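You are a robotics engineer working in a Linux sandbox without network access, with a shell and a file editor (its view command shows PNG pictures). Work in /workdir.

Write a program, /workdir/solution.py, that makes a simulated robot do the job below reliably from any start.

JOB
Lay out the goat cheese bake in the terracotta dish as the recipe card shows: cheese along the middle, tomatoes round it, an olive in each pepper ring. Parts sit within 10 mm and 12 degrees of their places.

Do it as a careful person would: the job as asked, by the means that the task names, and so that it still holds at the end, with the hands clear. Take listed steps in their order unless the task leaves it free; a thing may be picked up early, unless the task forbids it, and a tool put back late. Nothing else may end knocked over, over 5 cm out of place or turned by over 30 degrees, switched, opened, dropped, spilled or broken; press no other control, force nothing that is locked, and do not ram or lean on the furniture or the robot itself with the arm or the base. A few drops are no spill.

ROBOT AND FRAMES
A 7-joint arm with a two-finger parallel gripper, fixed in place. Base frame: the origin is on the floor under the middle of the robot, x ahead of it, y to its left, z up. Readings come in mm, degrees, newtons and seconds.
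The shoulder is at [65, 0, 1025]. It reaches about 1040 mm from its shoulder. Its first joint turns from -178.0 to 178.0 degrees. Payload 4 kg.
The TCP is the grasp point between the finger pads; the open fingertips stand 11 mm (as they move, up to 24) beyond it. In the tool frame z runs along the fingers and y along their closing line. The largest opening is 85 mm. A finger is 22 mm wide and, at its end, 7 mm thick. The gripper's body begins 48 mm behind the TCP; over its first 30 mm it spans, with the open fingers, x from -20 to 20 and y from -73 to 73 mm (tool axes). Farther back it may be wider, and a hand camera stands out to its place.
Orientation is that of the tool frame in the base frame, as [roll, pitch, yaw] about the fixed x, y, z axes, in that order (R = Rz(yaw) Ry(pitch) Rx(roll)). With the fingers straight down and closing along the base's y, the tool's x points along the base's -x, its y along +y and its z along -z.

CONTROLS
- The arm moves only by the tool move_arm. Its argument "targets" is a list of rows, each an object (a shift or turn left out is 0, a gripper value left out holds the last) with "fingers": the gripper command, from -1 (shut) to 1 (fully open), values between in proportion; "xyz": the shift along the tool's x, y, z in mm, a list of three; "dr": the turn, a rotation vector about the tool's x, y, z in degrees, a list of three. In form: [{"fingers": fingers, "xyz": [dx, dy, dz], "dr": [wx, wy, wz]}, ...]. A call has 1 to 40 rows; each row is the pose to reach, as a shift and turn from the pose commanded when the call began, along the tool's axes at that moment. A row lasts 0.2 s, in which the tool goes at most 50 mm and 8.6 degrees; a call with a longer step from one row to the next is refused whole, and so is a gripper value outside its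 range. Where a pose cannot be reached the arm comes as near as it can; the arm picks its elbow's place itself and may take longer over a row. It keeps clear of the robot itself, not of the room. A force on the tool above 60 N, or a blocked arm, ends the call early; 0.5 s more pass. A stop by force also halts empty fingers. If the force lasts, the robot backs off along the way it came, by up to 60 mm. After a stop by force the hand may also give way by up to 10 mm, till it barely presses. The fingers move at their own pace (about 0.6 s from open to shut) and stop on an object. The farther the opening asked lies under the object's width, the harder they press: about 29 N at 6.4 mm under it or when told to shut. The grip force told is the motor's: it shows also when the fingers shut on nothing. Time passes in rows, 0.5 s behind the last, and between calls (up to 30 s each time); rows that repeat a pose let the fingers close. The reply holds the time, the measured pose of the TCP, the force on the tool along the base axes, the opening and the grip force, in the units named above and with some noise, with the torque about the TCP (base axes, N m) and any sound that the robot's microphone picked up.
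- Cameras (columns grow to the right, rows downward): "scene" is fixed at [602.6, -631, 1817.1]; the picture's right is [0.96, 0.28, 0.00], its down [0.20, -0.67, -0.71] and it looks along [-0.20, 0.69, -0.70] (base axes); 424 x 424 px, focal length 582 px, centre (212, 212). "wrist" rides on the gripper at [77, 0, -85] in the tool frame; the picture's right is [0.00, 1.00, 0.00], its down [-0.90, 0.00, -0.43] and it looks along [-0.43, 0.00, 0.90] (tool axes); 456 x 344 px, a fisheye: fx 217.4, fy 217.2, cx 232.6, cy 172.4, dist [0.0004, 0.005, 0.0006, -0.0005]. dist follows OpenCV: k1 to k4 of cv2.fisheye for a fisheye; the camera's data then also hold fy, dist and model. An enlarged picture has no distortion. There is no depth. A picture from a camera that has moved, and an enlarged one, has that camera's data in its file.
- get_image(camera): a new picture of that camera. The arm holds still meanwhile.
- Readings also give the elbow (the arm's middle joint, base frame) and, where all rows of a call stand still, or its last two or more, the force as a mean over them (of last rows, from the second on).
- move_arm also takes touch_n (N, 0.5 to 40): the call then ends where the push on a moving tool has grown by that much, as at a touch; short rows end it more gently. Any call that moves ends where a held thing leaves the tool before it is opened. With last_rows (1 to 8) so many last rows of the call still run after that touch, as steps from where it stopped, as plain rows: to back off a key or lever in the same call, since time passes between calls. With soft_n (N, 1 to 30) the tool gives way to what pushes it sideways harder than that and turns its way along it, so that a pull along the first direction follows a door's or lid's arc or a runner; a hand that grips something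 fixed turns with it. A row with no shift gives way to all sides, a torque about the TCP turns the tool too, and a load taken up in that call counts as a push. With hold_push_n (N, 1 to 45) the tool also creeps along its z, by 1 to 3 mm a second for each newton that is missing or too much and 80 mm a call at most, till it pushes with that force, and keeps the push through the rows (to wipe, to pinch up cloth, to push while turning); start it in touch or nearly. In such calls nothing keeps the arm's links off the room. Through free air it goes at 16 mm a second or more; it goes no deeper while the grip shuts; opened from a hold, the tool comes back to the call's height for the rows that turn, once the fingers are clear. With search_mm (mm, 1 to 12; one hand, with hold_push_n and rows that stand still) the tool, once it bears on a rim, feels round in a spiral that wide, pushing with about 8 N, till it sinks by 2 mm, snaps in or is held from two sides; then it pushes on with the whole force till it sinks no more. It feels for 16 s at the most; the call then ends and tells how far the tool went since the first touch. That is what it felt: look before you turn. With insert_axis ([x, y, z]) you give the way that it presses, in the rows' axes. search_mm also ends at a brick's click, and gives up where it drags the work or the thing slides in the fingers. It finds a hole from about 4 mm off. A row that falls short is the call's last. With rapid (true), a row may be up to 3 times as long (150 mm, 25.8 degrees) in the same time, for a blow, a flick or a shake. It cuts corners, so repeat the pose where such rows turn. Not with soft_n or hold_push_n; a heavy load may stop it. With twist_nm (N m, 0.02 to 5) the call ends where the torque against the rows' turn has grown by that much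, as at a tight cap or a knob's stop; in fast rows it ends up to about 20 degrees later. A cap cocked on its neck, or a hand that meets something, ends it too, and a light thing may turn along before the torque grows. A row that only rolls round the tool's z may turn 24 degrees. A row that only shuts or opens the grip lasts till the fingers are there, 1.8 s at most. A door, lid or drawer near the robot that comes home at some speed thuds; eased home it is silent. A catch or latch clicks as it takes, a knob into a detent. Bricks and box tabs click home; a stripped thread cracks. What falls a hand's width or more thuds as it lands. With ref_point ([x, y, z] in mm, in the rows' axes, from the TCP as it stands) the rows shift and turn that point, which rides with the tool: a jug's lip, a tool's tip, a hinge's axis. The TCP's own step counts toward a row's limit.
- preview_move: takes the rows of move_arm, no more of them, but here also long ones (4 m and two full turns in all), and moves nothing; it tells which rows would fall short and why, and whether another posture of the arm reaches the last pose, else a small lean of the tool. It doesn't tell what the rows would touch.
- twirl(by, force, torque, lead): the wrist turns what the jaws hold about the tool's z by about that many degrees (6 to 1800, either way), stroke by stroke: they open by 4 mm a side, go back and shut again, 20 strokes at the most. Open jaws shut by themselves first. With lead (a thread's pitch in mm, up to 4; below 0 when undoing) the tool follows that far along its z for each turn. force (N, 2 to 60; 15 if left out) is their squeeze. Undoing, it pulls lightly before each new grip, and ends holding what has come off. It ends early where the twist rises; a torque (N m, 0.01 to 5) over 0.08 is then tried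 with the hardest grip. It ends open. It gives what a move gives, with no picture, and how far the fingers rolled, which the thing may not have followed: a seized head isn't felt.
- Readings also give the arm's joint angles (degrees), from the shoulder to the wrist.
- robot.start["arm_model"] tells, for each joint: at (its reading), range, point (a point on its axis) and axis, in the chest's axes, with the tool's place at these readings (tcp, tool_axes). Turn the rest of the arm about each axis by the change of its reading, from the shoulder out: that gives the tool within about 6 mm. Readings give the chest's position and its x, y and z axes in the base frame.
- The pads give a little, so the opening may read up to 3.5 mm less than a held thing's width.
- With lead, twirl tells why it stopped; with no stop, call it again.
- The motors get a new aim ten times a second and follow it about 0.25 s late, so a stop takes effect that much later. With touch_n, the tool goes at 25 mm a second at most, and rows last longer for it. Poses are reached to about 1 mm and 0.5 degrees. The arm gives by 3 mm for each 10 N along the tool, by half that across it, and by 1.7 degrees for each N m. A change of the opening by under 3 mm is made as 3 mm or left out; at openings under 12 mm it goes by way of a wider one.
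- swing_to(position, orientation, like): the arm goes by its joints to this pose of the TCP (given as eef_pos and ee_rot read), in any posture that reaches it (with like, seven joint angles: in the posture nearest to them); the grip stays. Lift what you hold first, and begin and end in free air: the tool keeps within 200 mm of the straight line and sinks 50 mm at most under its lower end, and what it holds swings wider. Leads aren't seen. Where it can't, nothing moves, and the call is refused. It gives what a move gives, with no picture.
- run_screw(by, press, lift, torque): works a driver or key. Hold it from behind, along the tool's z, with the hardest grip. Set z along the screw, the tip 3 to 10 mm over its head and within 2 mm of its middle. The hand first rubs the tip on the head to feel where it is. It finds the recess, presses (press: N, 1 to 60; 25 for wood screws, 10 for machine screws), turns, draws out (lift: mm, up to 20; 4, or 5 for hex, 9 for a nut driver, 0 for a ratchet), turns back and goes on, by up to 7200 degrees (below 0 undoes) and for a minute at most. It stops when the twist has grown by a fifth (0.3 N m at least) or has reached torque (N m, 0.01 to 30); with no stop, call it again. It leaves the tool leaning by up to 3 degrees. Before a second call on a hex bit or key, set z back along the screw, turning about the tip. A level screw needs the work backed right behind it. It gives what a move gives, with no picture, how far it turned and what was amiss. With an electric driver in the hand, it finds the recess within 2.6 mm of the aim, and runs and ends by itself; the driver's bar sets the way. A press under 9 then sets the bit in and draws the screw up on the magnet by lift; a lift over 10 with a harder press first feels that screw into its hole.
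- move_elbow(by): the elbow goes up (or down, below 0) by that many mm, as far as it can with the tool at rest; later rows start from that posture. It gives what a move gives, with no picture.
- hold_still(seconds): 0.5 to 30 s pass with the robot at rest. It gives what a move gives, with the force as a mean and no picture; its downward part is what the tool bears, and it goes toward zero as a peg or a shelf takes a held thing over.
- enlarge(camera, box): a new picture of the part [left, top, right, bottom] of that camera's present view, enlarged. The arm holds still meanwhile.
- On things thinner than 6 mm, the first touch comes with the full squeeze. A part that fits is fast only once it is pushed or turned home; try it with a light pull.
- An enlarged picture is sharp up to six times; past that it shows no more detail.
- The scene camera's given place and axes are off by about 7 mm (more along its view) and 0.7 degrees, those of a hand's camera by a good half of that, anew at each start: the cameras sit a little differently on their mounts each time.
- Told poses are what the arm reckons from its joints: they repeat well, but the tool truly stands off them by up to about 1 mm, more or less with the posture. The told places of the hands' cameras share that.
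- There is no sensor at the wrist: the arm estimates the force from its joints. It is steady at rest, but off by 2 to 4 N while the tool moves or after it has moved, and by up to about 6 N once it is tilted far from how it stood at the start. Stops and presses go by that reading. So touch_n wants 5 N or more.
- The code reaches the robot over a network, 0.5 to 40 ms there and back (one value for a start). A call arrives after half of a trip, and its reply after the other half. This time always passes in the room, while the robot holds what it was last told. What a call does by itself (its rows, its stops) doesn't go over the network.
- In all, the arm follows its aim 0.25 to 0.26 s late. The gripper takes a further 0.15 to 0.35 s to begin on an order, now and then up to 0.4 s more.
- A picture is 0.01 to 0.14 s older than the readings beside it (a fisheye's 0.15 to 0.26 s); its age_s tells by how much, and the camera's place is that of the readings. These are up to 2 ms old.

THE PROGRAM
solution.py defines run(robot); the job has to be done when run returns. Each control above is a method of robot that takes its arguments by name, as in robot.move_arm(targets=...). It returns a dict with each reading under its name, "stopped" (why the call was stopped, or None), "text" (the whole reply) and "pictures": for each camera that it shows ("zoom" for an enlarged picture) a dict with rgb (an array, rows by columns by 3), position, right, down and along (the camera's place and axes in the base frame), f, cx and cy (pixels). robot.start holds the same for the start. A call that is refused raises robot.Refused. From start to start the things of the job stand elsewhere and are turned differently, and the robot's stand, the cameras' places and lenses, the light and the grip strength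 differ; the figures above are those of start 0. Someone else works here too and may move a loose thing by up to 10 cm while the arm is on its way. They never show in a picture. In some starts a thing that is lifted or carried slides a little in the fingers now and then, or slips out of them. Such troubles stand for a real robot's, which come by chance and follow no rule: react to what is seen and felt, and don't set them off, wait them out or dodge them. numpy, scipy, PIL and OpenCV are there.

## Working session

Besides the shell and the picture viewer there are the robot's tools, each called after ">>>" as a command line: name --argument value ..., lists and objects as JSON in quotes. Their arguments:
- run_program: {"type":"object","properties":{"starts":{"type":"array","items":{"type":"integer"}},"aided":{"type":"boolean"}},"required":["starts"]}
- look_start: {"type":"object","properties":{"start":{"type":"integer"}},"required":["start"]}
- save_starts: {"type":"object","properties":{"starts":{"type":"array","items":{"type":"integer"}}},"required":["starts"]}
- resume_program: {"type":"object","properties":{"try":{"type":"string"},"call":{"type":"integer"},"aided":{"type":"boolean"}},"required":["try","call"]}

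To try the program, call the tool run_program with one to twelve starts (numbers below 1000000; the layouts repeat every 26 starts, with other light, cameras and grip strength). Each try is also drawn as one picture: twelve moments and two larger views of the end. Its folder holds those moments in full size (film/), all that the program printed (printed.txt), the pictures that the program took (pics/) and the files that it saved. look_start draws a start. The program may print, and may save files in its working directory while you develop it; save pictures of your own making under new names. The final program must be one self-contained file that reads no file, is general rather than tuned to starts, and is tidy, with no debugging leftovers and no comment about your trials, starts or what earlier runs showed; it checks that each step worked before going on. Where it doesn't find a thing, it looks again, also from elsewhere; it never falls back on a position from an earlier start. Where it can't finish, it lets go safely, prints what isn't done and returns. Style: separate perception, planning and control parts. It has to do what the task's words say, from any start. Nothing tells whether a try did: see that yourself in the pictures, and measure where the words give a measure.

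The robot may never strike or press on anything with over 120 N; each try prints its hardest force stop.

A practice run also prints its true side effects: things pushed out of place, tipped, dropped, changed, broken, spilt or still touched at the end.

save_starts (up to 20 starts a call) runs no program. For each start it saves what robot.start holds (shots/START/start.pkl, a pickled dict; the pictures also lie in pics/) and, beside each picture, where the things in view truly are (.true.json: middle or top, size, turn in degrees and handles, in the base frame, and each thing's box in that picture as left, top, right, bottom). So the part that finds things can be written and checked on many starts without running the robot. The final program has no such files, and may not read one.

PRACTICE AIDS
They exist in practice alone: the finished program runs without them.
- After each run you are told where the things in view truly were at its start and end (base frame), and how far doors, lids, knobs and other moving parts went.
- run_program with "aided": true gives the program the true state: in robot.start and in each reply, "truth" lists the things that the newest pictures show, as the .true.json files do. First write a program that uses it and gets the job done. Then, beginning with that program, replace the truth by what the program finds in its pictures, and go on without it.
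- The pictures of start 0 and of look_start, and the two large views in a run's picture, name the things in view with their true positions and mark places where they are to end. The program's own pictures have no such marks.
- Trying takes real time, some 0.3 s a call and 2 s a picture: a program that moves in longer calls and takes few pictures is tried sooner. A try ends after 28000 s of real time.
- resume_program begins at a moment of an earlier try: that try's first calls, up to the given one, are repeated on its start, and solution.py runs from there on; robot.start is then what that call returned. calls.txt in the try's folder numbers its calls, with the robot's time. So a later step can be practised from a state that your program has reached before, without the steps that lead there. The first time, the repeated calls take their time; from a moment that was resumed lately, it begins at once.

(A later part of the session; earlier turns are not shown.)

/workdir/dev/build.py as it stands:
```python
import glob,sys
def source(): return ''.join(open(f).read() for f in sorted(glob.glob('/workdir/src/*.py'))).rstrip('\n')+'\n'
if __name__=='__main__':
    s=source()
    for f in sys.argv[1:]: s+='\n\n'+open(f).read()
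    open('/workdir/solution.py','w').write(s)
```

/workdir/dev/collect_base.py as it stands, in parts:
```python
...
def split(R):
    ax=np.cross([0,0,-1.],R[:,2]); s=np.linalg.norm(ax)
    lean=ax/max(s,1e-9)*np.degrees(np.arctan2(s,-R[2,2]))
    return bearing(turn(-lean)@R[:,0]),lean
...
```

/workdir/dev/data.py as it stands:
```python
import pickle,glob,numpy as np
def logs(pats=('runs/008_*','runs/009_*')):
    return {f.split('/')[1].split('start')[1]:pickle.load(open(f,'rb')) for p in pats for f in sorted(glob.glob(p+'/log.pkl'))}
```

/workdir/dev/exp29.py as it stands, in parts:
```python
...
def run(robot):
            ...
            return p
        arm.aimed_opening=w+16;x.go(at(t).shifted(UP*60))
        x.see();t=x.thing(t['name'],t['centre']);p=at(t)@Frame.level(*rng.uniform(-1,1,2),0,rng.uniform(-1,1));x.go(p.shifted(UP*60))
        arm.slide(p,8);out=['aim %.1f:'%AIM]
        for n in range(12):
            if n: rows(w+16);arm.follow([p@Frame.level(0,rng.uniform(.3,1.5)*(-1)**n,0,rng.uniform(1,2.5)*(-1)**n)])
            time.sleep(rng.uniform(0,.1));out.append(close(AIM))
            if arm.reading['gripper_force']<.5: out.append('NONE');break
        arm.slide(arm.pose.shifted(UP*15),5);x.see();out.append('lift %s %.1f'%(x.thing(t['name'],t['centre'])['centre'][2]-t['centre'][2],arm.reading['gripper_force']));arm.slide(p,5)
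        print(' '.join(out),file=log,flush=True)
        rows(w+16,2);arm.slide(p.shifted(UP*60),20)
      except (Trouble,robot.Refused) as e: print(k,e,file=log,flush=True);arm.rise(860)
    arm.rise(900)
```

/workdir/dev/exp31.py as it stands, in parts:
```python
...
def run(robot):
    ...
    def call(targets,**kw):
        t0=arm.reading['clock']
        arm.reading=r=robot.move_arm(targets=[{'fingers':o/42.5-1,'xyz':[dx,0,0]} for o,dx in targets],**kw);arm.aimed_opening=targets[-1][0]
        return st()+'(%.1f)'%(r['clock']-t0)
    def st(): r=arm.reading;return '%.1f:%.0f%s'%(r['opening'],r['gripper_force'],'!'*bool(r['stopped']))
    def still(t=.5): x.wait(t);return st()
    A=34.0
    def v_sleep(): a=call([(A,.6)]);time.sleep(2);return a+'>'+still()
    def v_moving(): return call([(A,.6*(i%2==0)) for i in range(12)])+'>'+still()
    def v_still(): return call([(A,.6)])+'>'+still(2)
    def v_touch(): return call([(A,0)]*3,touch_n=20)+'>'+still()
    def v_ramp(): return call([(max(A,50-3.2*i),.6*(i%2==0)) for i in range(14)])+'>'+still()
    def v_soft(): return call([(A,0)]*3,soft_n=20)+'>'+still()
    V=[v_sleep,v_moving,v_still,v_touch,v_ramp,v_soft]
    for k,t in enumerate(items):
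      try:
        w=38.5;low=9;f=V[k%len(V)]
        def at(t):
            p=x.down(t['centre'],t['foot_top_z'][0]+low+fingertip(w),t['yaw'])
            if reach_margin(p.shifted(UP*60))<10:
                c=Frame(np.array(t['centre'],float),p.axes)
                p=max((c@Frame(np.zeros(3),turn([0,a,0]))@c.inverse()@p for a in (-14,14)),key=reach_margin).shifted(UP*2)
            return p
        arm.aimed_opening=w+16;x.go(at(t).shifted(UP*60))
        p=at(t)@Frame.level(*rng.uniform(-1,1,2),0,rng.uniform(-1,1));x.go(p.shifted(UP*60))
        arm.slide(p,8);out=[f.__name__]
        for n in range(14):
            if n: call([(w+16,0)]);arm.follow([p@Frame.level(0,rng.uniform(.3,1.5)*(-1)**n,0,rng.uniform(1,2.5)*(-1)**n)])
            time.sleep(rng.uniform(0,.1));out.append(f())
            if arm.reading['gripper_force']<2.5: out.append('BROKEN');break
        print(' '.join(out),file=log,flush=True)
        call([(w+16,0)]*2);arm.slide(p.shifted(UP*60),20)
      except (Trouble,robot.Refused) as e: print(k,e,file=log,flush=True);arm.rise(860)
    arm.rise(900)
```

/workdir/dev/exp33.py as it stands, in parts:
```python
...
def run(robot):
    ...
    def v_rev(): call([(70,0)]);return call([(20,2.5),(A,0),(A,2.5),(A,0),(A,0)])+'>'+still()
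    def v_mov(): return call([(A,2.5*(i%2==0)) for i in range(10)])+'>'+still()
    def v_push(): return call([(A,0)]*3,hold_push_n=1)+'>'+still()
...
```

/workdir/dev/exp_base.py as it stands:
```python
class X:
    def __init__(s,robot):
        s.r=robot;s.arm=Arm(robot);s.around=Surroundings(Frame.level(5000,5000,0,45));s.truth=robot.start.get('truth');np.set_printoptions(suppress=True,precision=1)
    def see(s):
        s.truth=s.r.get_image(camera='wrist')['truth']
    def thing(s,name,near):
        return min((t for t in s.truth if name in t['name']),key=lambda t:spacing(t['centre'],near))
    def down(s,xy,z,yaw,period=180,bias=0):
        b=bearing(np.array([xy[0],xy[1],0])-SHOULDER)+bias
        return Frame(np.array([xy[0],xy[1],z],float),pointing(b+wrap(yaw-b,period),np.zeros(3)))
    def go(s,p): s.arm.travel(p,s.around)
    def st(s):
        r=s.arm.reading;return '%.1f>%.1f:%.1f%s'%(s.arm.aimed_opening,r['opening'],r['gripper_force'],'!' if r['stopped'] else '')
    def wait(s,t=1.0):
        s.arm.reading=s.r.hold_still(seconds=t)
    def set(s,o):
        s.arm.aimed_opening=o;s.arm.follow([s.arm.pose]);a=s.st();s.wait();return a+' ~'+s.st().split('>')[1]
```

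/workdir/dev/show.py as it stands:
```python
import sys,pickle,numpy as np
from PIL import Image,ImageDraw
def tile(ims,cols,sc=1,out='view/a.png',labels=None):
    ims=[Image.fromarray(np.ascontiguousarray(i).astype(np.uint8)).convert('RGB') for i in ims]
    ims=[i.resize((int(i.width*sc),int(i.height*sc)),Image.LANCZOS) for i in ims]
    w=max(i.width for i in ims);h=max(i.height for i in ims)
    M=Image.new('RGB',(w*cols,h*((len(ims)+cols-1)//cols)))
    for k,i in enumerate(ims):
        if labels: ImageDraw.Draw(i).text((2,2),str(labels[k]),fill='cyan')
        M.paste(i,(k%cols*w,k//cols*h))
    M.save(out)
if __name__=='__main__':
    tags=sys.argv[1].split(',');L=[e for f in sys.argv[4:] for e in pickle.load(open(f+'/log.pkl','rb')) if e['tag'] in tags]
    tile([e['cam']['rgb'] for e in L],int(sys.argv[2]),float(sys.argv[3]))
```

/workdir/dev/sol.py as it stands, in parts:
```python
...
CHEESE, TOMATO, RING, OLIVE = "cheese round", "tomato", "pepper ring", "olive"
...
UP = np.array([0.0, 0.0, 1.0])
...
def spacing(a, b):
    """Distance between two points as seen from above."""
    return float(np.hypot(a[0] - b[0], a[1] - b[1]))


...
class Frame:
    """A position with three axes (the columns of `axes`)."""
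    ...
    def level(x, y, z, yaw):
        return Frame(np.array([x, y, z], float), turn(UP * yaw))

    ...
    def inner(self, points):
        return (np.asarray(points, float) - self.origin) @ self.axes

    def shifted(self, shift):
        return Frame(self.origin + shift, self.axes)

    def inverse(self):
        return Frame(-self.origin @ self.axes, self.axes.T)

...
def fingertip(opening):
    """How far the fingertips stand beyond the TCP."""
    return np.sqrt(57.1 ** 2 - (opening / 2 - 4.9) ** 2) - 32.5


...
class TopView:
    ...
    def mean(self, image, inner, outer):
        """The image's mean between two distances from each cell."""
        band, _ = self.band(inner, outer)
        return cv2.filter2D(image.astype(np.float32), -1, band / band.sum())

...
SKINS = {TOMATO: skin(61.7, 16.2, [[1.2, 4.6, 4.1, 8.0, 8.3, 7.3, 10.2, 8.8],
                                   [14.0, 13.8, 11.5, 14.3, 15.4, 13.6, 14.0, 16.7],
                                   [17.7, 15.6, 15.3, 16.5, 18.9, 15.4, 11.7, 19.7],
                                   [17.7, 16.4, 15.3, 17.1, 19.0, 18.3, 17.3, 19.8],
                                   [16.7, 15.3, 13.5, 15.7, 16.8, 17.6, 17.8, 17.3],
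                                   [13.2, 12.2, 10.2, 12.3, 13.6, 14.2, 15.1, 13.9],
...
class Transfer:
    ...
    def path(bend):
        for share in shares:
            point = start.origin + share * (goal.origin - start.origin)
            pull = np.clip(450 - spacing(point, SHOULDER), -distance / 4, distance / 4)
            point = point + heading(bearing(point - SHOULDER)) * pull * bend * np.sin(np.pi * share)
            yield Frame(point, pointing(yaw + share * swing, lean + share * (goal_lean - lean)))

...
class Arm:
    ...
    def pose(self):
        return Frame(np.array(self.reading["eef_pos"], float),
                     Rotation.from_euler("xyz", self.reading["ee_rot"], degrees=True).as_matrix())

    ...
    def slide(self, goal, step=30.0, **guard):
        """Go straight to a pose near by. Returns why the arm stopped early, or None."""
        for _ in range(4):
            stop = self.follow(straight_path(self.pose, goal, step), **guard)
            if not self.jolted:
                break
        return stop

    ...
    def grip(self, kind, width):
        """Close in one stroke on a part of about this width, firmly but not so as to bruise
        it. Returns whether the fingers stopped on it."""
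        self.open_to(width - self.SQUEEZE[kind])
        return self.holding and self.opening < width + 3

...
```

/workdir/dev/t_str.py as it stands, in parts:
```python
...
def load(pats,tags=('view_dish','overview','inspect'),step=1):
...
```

```bash
cd /workdir; cat runs/065_*/trace.txt
```

```text
v_rev 35.9:8(2.0)>35.9:7 35.9:8(2.2)>35.9:8 44.1:0(2.3)>34.0:0 BROKEN
v_mov 36.5:10(3.0)>36.5:10 36.5:9(2.5)>36.5:9 35.9:8(2.6)>35.9:8 36.5:10(2.6)>36.5:10 35.9:9(2.5)>35.9:10 36.5:10(2.6)>36.5:10 35.9:9(2.5)>35.9:9 36.9:10(2.5)>36.9:9 36.5:9(2.5)>36.5:9 35.5:6(2.6)>35.5:6
v_push 36.5:7(1.5)>36.5:7 36.5:8(1.5)>36.5:8 36.5:8(1.5)>36.5:7 36.5:10(1.9)>36.5:10 35.5:4(2.6)>35.5:4 35.5:5(1.5)>35.5:4 34.4:0!(2.3)>34.4:0 BROKEN
v_rapid 36.5:9(2.2)>36.5:9 36.5:8(2.0)>36.5:8 36.5:8(1.8)>36.5:8 36.5:9(2.3)>36.5:9 35.9:9(2.2)>35.9:9 36.5:10(2.5)>36.5:11 35.9:8(1.5)>35.9:8 35.9:10(2.1)>36.5:10 35.9:9(1.5)>35.9:9 35.9:8(2.1)>35.9:8
v_dith 35.5:10(3.1)>35.5:10 36.5:7(3.0)>36.5:7 34.4:0(3.4)>34.4:0 BROKEN
v_wide 35.5:4(2.6)>35.1:4 35.5:4(1.7)>35.5:5 36.5:2!(2.7)>34.0:0 BROKEN
v_rev 36.4:11(1.5)>36.4:12 36.0:9(2.1)>36.0:10 36.0:8(2.1)>36.0:8 36.0:8(2.3)>36.0:8 36.0:8(2.0)>36.0:8 43.5:0(2.3)>34.0:0 BROKEN
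v_mov 36.0:8(2.5)>36.0:7 36.0:10(2.6)>36.0:10 33.7:0!(2.4)>34.0:0 BROKEN
v_push 36.0:11(2.2)>36.0:12 36.4:10(2.3)>36.4:10 30.4:23(2.0)>34.0:0 BROKEN
v_rapid 35.5:0!(2.3)>35.5:0 BROKEN
v_dith 35.5:13(3.8)>35.5:12 36.4:8(3.1)>36.4:8 35.5:7(3.1)>35.5:7 36.0:10(3.0)>36.0:11 35.2:12(2.9)>35.2:12 35.5:10(3.2)>35.5:10 36.0:7(3.0)>36.0:7 35.5:10(3.2)>35.5:10 36.0:7(3.1)>36.0:7 36.0:8(3.2)>36.0:8
v_wide 36.4:8(1.8)>36.4:8 36.4:8(2.0)>36.4:8 36.0:8(1.9)>36.0:7 36.4:8(2.4)>36.4:7 33.7:7(2.8)>33.7:6 34.9:0!(2.2)>34.3:0 BROKEN
```

```bash
cd /workdir; python3 - <<'E'
s=open('dev/exp31.py').read()
a=s.index("    def v_sleep()");b=s.index("    for k,t in enumerate(items)")
new='''    def mk(A,pre):
        def f(): a=call([(A+pre,0)]);return ('['+a+']' if arm.reading['gripper_force']>.7 else '')+call([(A,0)]*2)
        f.__name__='%s+%s'%(A,pre);return f
    V=[mk(36.6,3.1),mk(36.0,3.1),mk(35.4,3.1)]
'''
s=(s[:a]+new+s[b:]).replace('range(14)','range(10)').replace("<2.5: out","<.6: out").replace("%.1f:%.0f%s","%.1f:%.1f%s")
s=s.replace("        print(' '.join(out)","        arm.slide(arm.pose.shifted(UP*15),5);x.see();out.append('lift %s %.1f'%(x.thing(t['name'],t['centre'])['centre'][2]-t['centre'][2],arm.reading['gripper_force']));arm.slide(p,5)\n        print(' '.join(out)")
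open('dev/exp34.py','w').write(s)
E
python3 dev/build.py dev/exp_base.py dev/exp34.py
```

```text
(no output)
```

>>> run_program --starts '[52,15]' --aided true

```text
start 52: the program ran to its end; ended at 159 s after 123 calls; force stops 0; side effects: bake tomato broken; bake tomato broken; bake tomato broken; bake tomato broken; bake tomato broken; bake tomato broken; picture: runs/066_start52/film.png
truly, at the start (base frame, mm): terracotta dish middle [320.0, 467.0, 762.0], turned -2.0 degrees; plum tomato middle [-31.0, 642.0, 760.0], turned 48.0 degrees; plum tomato middle [33.0, 578.0, 760.0], turned 54.0 degrees; plum tomato middle [29.0, 702.0, 760.0], turned 51.0 degrees; plum tomato middle [93.0, 638.0, 760.0], turned 38.0 degrees; plum tomato middle [90.0, 762.0, 760.0], turned 40.0 degrees; plum tomato middle [153.0, 698.0, 760.0], turned 54.0 degrees; goat cheese round middle [662.0, 279.0, 750.0], turned 77.0 degrees; pepper ring middle [656.0, 55.0, 745.0], turned 20.0 degrees; black olive middle [571.0, 33.0, 748.0], turned -62.0 degrees; goat cheese round middle [233.0, 198.0, 750.0], turned 47.0 degrees; pepper ring middle [300.0, 151.0, 745.0], turned -64.0 degrees; black olive middle [403.0, 34.0, 748.0], turned 169.0 degrees; goat cheese round middle [450.0, 93.0, 762.0], turned -122.0 degrees; pepper ring middle [400.0, 161.0, 757.0], turned -20.0 degrees; black olive middle [539.0, 345.0, 749.0], turned -11.0 degrees
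truly, at the end (base frame, mm): terracotta dish middle [320.0, 467.0, 762.0], turned -2.0 degrees; plum tomato middle [-31.0, 642.0, 760.0], turned 48.0 degrees; plum tomato middle [34.0, 577.0, 760.0], turned 52.0 degrees; plum tomato middle [30.0, 702.0, 760.0], turned 52.0 degrees; plum tomato middle [93.0, 638.0, 760.0], turned 38.0 degrees; plum tomato middle [89.0, 762.0, 760.0], turned 42.0 degrees; plum tomato middle [153.0, 699.0, 760.0], turned 56.0 degrees; goat cheese round middle [662.0, 279.0, 750.0], turned 77.0 degrees; pepper ring middle [656.0, 55.0, 745.0], turned 20.0 degrees; black olive middle [571.0, 33.0, 748.0], turned -62.0 degrees; goat cheese round middle [233.0, 198.0, 750.0], turned 47.0 degrees; pepper ring middle [300.0, 151.0, 745.0], turned -64.0 degrees; black olive middle [403.0, 34.0, 748.0], turned 169.0 degrees; goat cheese round middle [450.0, 93.0, 762.0], turned -122.0 degrees; pepper ring middle [400.0, 161.0, 757.0], turned -20.0 degrees; black olive middle [539.0, 345.0, 749.0], turned -11.0 degrees

start 15: the program ran to its end; ended at 141 s after 108 calls; force stops 0; side effects: bake tomato broken; bake tomato broken; bake tomato broken; bake tomato broken; picture: runs/066_start15/film.png
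truly, at the start (base frame, mm): terracotta dish middle [410.0, 368.0, 762.0], turned -40.0 degrees; plum tomato middle [94.0, 617.0, 760.0], turned 38.0 degrees; plum tomato middle [146.0, 544.0, 760.0], turned 45.0 degrees; plum tomato middle [164.0, 666.0, 760.0], turned 42.0 degrees; plum tomato middle [216.0, 593.0, 760.0], turned 29.0 degrees; plum tomato middle [233.0, 715.0, 760.0], turned 30.0 degrees; plum tomato middle [285.0, 642.0, 760.0], turned 44.0 degrees; goat cheese round middle [359.0, 145.0, 750.0], turned -34.0 degrees; pepper ring middle [655.0, 194.0, 757.0], turned 106.0 degrees; black olive middle [620.0, 150.0, 760.0], turned -101.0 degrees; goat cheese round middle [533.0, 94.0, 762.0], turned -153.0 degrees; pepper ring middle [263.0, 211.0, 745.0], turned 123.0 degrees; black olive middle [430.0, 91.0, 748.0], turned 116.0 degrees; goat cheese round middle [740.0, 184.0, 750.0], turned 14.0 degrees; pepper ring middle [666.0, -60.0, 757.0], turned -160.0 degrees; black olive middle [795.0, 2.0, 749.0], turned 47.0 degrees
truly, at the end (base frame, mm): terracotta dish middle [410.0, 368.0, 762.0], turned -40.0 degrees; plum tomato middle [94.0, 617.0, 760.0], turned 38.0 degrees; plum tomato middle [145.0, 544.0, 760.0], turned 44.0 degrees; plum tomato middle [164.0, 666.0, 760.0], turned 41.0 degrees; plum tomato middle [216.0, 592.0, 760.0], turned 29.0 degrees; plum tomato middle [234.0, 715.0, 760.0], turned 31.0 degrees; plum tomato middle [284.0, 642.0, 760.0], turned 42.0 degrees; goat cheese round middle [359.0, 145.0, 750.0], turned -34.0 degrees; pepper ring middle [655.0, 194.0, 757.0], turned 106.0 degrees; black olive middle [620.0, 150.0, 760.0], turned -101.0 degrees; goat cheese round middle [533.0, 94.0, 762.0], turned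 -153.0 degrees; pepper ring middle [263.0, 211.0, 745.0], turned 123.0 degrees; black olive middle [430.0, 91.0, 748.0], turned 116.0 degrees; goat cheese round middle [740.0, 184.0, 750.0], turned 14.0 degrees; pepper ring middle [666.0, -60.0, 757.0], turned -160.0 degrees; black olive middle [795.0, 2.0, 749.0], turned 47.0 degrees
```

```bash
cd /workdir; cat runs/066_*/trace.txt
```

```text
36.6+3.1 34.0:25.3(0.9) 36.5:0.0(1.4) BROKEN lift 0.0 0.0
36.0+3.1 36.9:4.6(1.4) 36.9:5.2(1.4) 46.0:1.9(1.4) 36.5:0.5(1.4) BROKEN lift 0.0 0.1
35.4+3.1 36.5:6.1(0.9) 34.4:30.8(0.9) 34.8:0.0(0.9) BROKEN lift 0.0 0.0
36.6+3.1 34.8:28.1(0.9) 36.5:0.0(0.9) BROKEN lift 0.0 0.0
36.0+3.1 39.5:0.1(1.4) BROKEN lift 0.0 0.0
35.4+3.1 36.9:5.4(1.4) 36.9:5.4(0.9) 36.5:5.7(0.9) 32.5:20.6(1.4) 35.5:0.1(0.9) BROKEN lift 0.0 0.0
36.6+3.1 39.3:0.0(1.4) BROKEN lift 0.0 0.0
36.0+3.1 32.5:25.8(0.9) 35.5:0.0(1.5) BROKEN lift 0.0 0.0
35.4+3.1 36.4:7.4(0.9) 33.7:30.2(1.0) 35.5:0.0(0.9) BROKEN lift 0.0 0.0
36.6+3.1 37.6:2.9(1.0) 34.9:32.5(0.9) 36.7:0.1(0.9) BROKEN lift 0.0 0.0
36.0+3.1 37.2:3.8(1.0) 37.2:4.2(1.0) 36.4:4.9(1.4) 37.2:3.5(1.4) 36.7:3.2(0.9) 36.7:5.9(0.9) 33.7:28.0(0.9) 36.4:0.1(0.9) BROKEN lift 0.0 0.0
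35.4+3.1 36.4:6.7(1.5) 36.7:6.4(0.9) 36.7:4.5(1.4) 35.5:0.1!(1.7) BROKEN lift 0.0 0.0
```

```bash
cd /workdir; python3 dev/build.py dev/shim.py; cat dev/S.py; cat > dev/t_width.py <<'E'
from S import *
import re,glob
rows=[]
for f in sorted(glob.glob('/workdir/runs/0[46]*/trace.txt')):
    run=f.split('/')[-2]
    if not os.path.exists(f.replace('trace.txt','log.pkl')) or int(run[:3])<42: continue
    L=open(f).read().split('\n');LOG=pickle.load(open(f.replace('trace.txt','log.pkl'),'rb'));last=None;ks=[];R=[]
    for l in L:
        m=re.search(r'#\d+ pic (\d+) pick',l)
        if m: last=LOG[int(m.group(1))]
        m=re.match(r'\s*([\d.]+)\s+#(\d+) hold_still 0 +\[(.*?)\].*op ([\d.]+)/([\d.]+) g ([-\d.]+).*HELD \[(.*?)\] yaw (-?\d+) tilt (\d+)',l)
        if not m or last is None: continue
        op,aim,g=map(float,m.group(4,5,6));c=np.array(m.group(7).split(),float)
        if aim in(45.0,36.4,13.4) and g>3: ks.append(g/(op-aim))
        if aim!=31.9: continue
        axes=Rotation.from_euler('xyz',last['rot'],degrees=True).as_matrix();pos=np.array(m.group(3).split(','),float)
        t=min((t for t in last['truth'] if 'tomato' in t['name']),key=lambda t:spacing(t['centre'],pos))
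        if t['tilt']>3: continue
        R.append((run,op,g,axes,pos,np.array(t['centre'],float),t['yaw'],c,int(m.group(9))));last=None
    rows+=[r+(np.median(ks),) for r in R if ks]
pickle.dump(rows,open('/tmp/tw.pkl','wb'));print(len(rows))
E
sed -i '1a import os' dev/t_width.py; python3 dev/t_width.py; cat > dev/t_width2.py <<'E'
from S import *
rows=pickle.load(open('/tmp/tw.pkl','rb'));D=[]
for run,op,g,axes,pos,cen,yaw,c,tilt,k in rows:
    part=Frame.level(*cen[:2],760.3,yaw);tool=Frame(pos,axes);grip=part.inverse()@tool
    P=grip.inner(SKINS[TOMATO]);P=P[(np.abs(P[:,0])<11)&(P[:,2]<fingertip(37))]
    w=np.ptp(P[:,1]);y=grip.axes[:,1]*np.sign(grip.axes[1,1]);slope=np.degrees(np.arcsin(y[2]))
    F0=g;W=op+0.14*g
    peak=k*(W+1-31.9)/(1+.14*k)
    for _ in range(20): dent=np.interp(peak,[7,10.7,13.5,15.7,20],[.5,.9,1.2,1.6,2.8]);peak=k*(W+dent-31.9)/(1+.14*k)
    D.append((slope,w,W+dent,k,op,g,tilt,fingertip(37)-c[2],peak,np.degrees(np.arcsin(abs(grip.axes[2,0])))))
D=np.array(D);np.set_printoptions(suppress=True,precision=1,linewidth=150)
print('slope n  skinw  West(sd)  depth tiltHeld pitch')
for s in (-20,-10,0,10,20):
    m=np.abs(D[:,0]-s)<5
    if m.any(): print(s,m.sum(),D[m,1].mean().round(1),D[m,2].mean().round(1),D[m,2].std().round(1),D[m,7].mean().round(1),D[m,6].mean().round(1),D[m,9].mean().round(0))
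for s in (-10,0,10):
    m=np.abs(D[:,0]-s)<5
    for lo,hi in ((1.5,2.5),(2.5,3.3),(3.3,4.1),(4.1,4.8),(4.8,6)):
        q=m&(D[:,3]>lo)&(D[:,3]<=hi)
        if q.any(): print(s,'k',lo,hi,q.sum(),'W',D[q,2].mean().round(1),D[q,2].std().round(1),'op',D[q,4].mean().round(1),'F',D[q,5].mean().round(1),'peak',D[q,8].mean().round(1),D[q,8].max().round(1))
E
python3 dev/t_width2.py
```

```text
import sys;sys.path.insert(0,'/workdir/dev')
import build,types,pickle,time
if open('/workdir/dev/sol.py').read()!=build.source(): open('/workdir/dev/sol.py','w').write(build.source())
from sol import *
import sol
from data import logs
from show import tile
KIND={'goat cheese round':CHEESE,'plum tomato':TOMATO,'pepper ring':RING,'black olive':OLIVE}
def view(e):
    return View.of(e['cam'],Frame(np.array(e['p'],float),Rotation.from_euler('xyz',e['rot'],degrees=True).as_matrix()),e['op'])
def cardof(L):
    c=L[0]['card'];return Frame.level(c[0],c[1],743,np.degrees(c[2]))
def mount(x): return Frame(np.array(x[:3]),turn(x[3:6]))
np.set_printoptions(linewidth=200,suppress=True)
235
slope n  skinw  West(sd)  depth tiltHeld pitch
-10 28 38.6 39.6 1.0 5.6 0.6 3.0
0 159 38.0 39.0 0.9 5.7 0.6 3.0
10 48 37.1 36.1 0.7 5.6 0.3 3.0
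-10 k 1.5 2.5 4 W 39.5 0.2 op 36.8 F 11.1 peak 13.0 14.3
-10 k 2.5 3.3 12 W 39.8 1.2 op 36.2 F 12.2 peak 16.1 19.8
-10 k 3.3 4.1 5 W 39.7 1.2 op 35.6 F 12.5 peak 18.6 21.3
-10 k 4.1 4.8 3 W 39.9 0.2 op 35.1 F 14.6 peak 21.7 22.1
-10 k 4.8 6 4 W 38.9 0.8 op 34.6 F 11.9 peak 21.3 23.9
0 k 1.5 2.5 35 W 38.3 0.4 op 36.0 F 9.6 peak 10.6 12.9
0 k 2.5 3.3 70 W 39.0 0.8 op 35.9 F 11.6 peak 15.0 20.6
0 k 3.3 4.1 35 W 39.4 0.9 op 35.3 F 13.2 peak 18.5 22.4
0 k 4.1 4.8 16 W 39.2 1.1 op 34.9 F 12.6 peak 19.9 23.1
0 k 4.8 6 3 W 39.0 1.7 op 34.9 F 13.1 peak 20.7 24.4
10 k 1.5 2.5 12 W 35.9 0.2 op 34.6 F 5.4 peak 6.7 7.8
10 k 2.5 3.3 17 W 36.3 0.3 op 34.6 F 7.2 peak 9.0 10.8
10 k 3.3 4.1 8 W 36.1 0.4 op 34.1 F 8.2 peak 10.2 11.2
10 k 4.1 4.8 7 W 36.5 0.6 op 34.2 F 8.8 peak 12.4 15.0
10 k 4.8 6 4 W 34.8 1.6 op 33.1 F 5.4 peak 9.1 14.5
```

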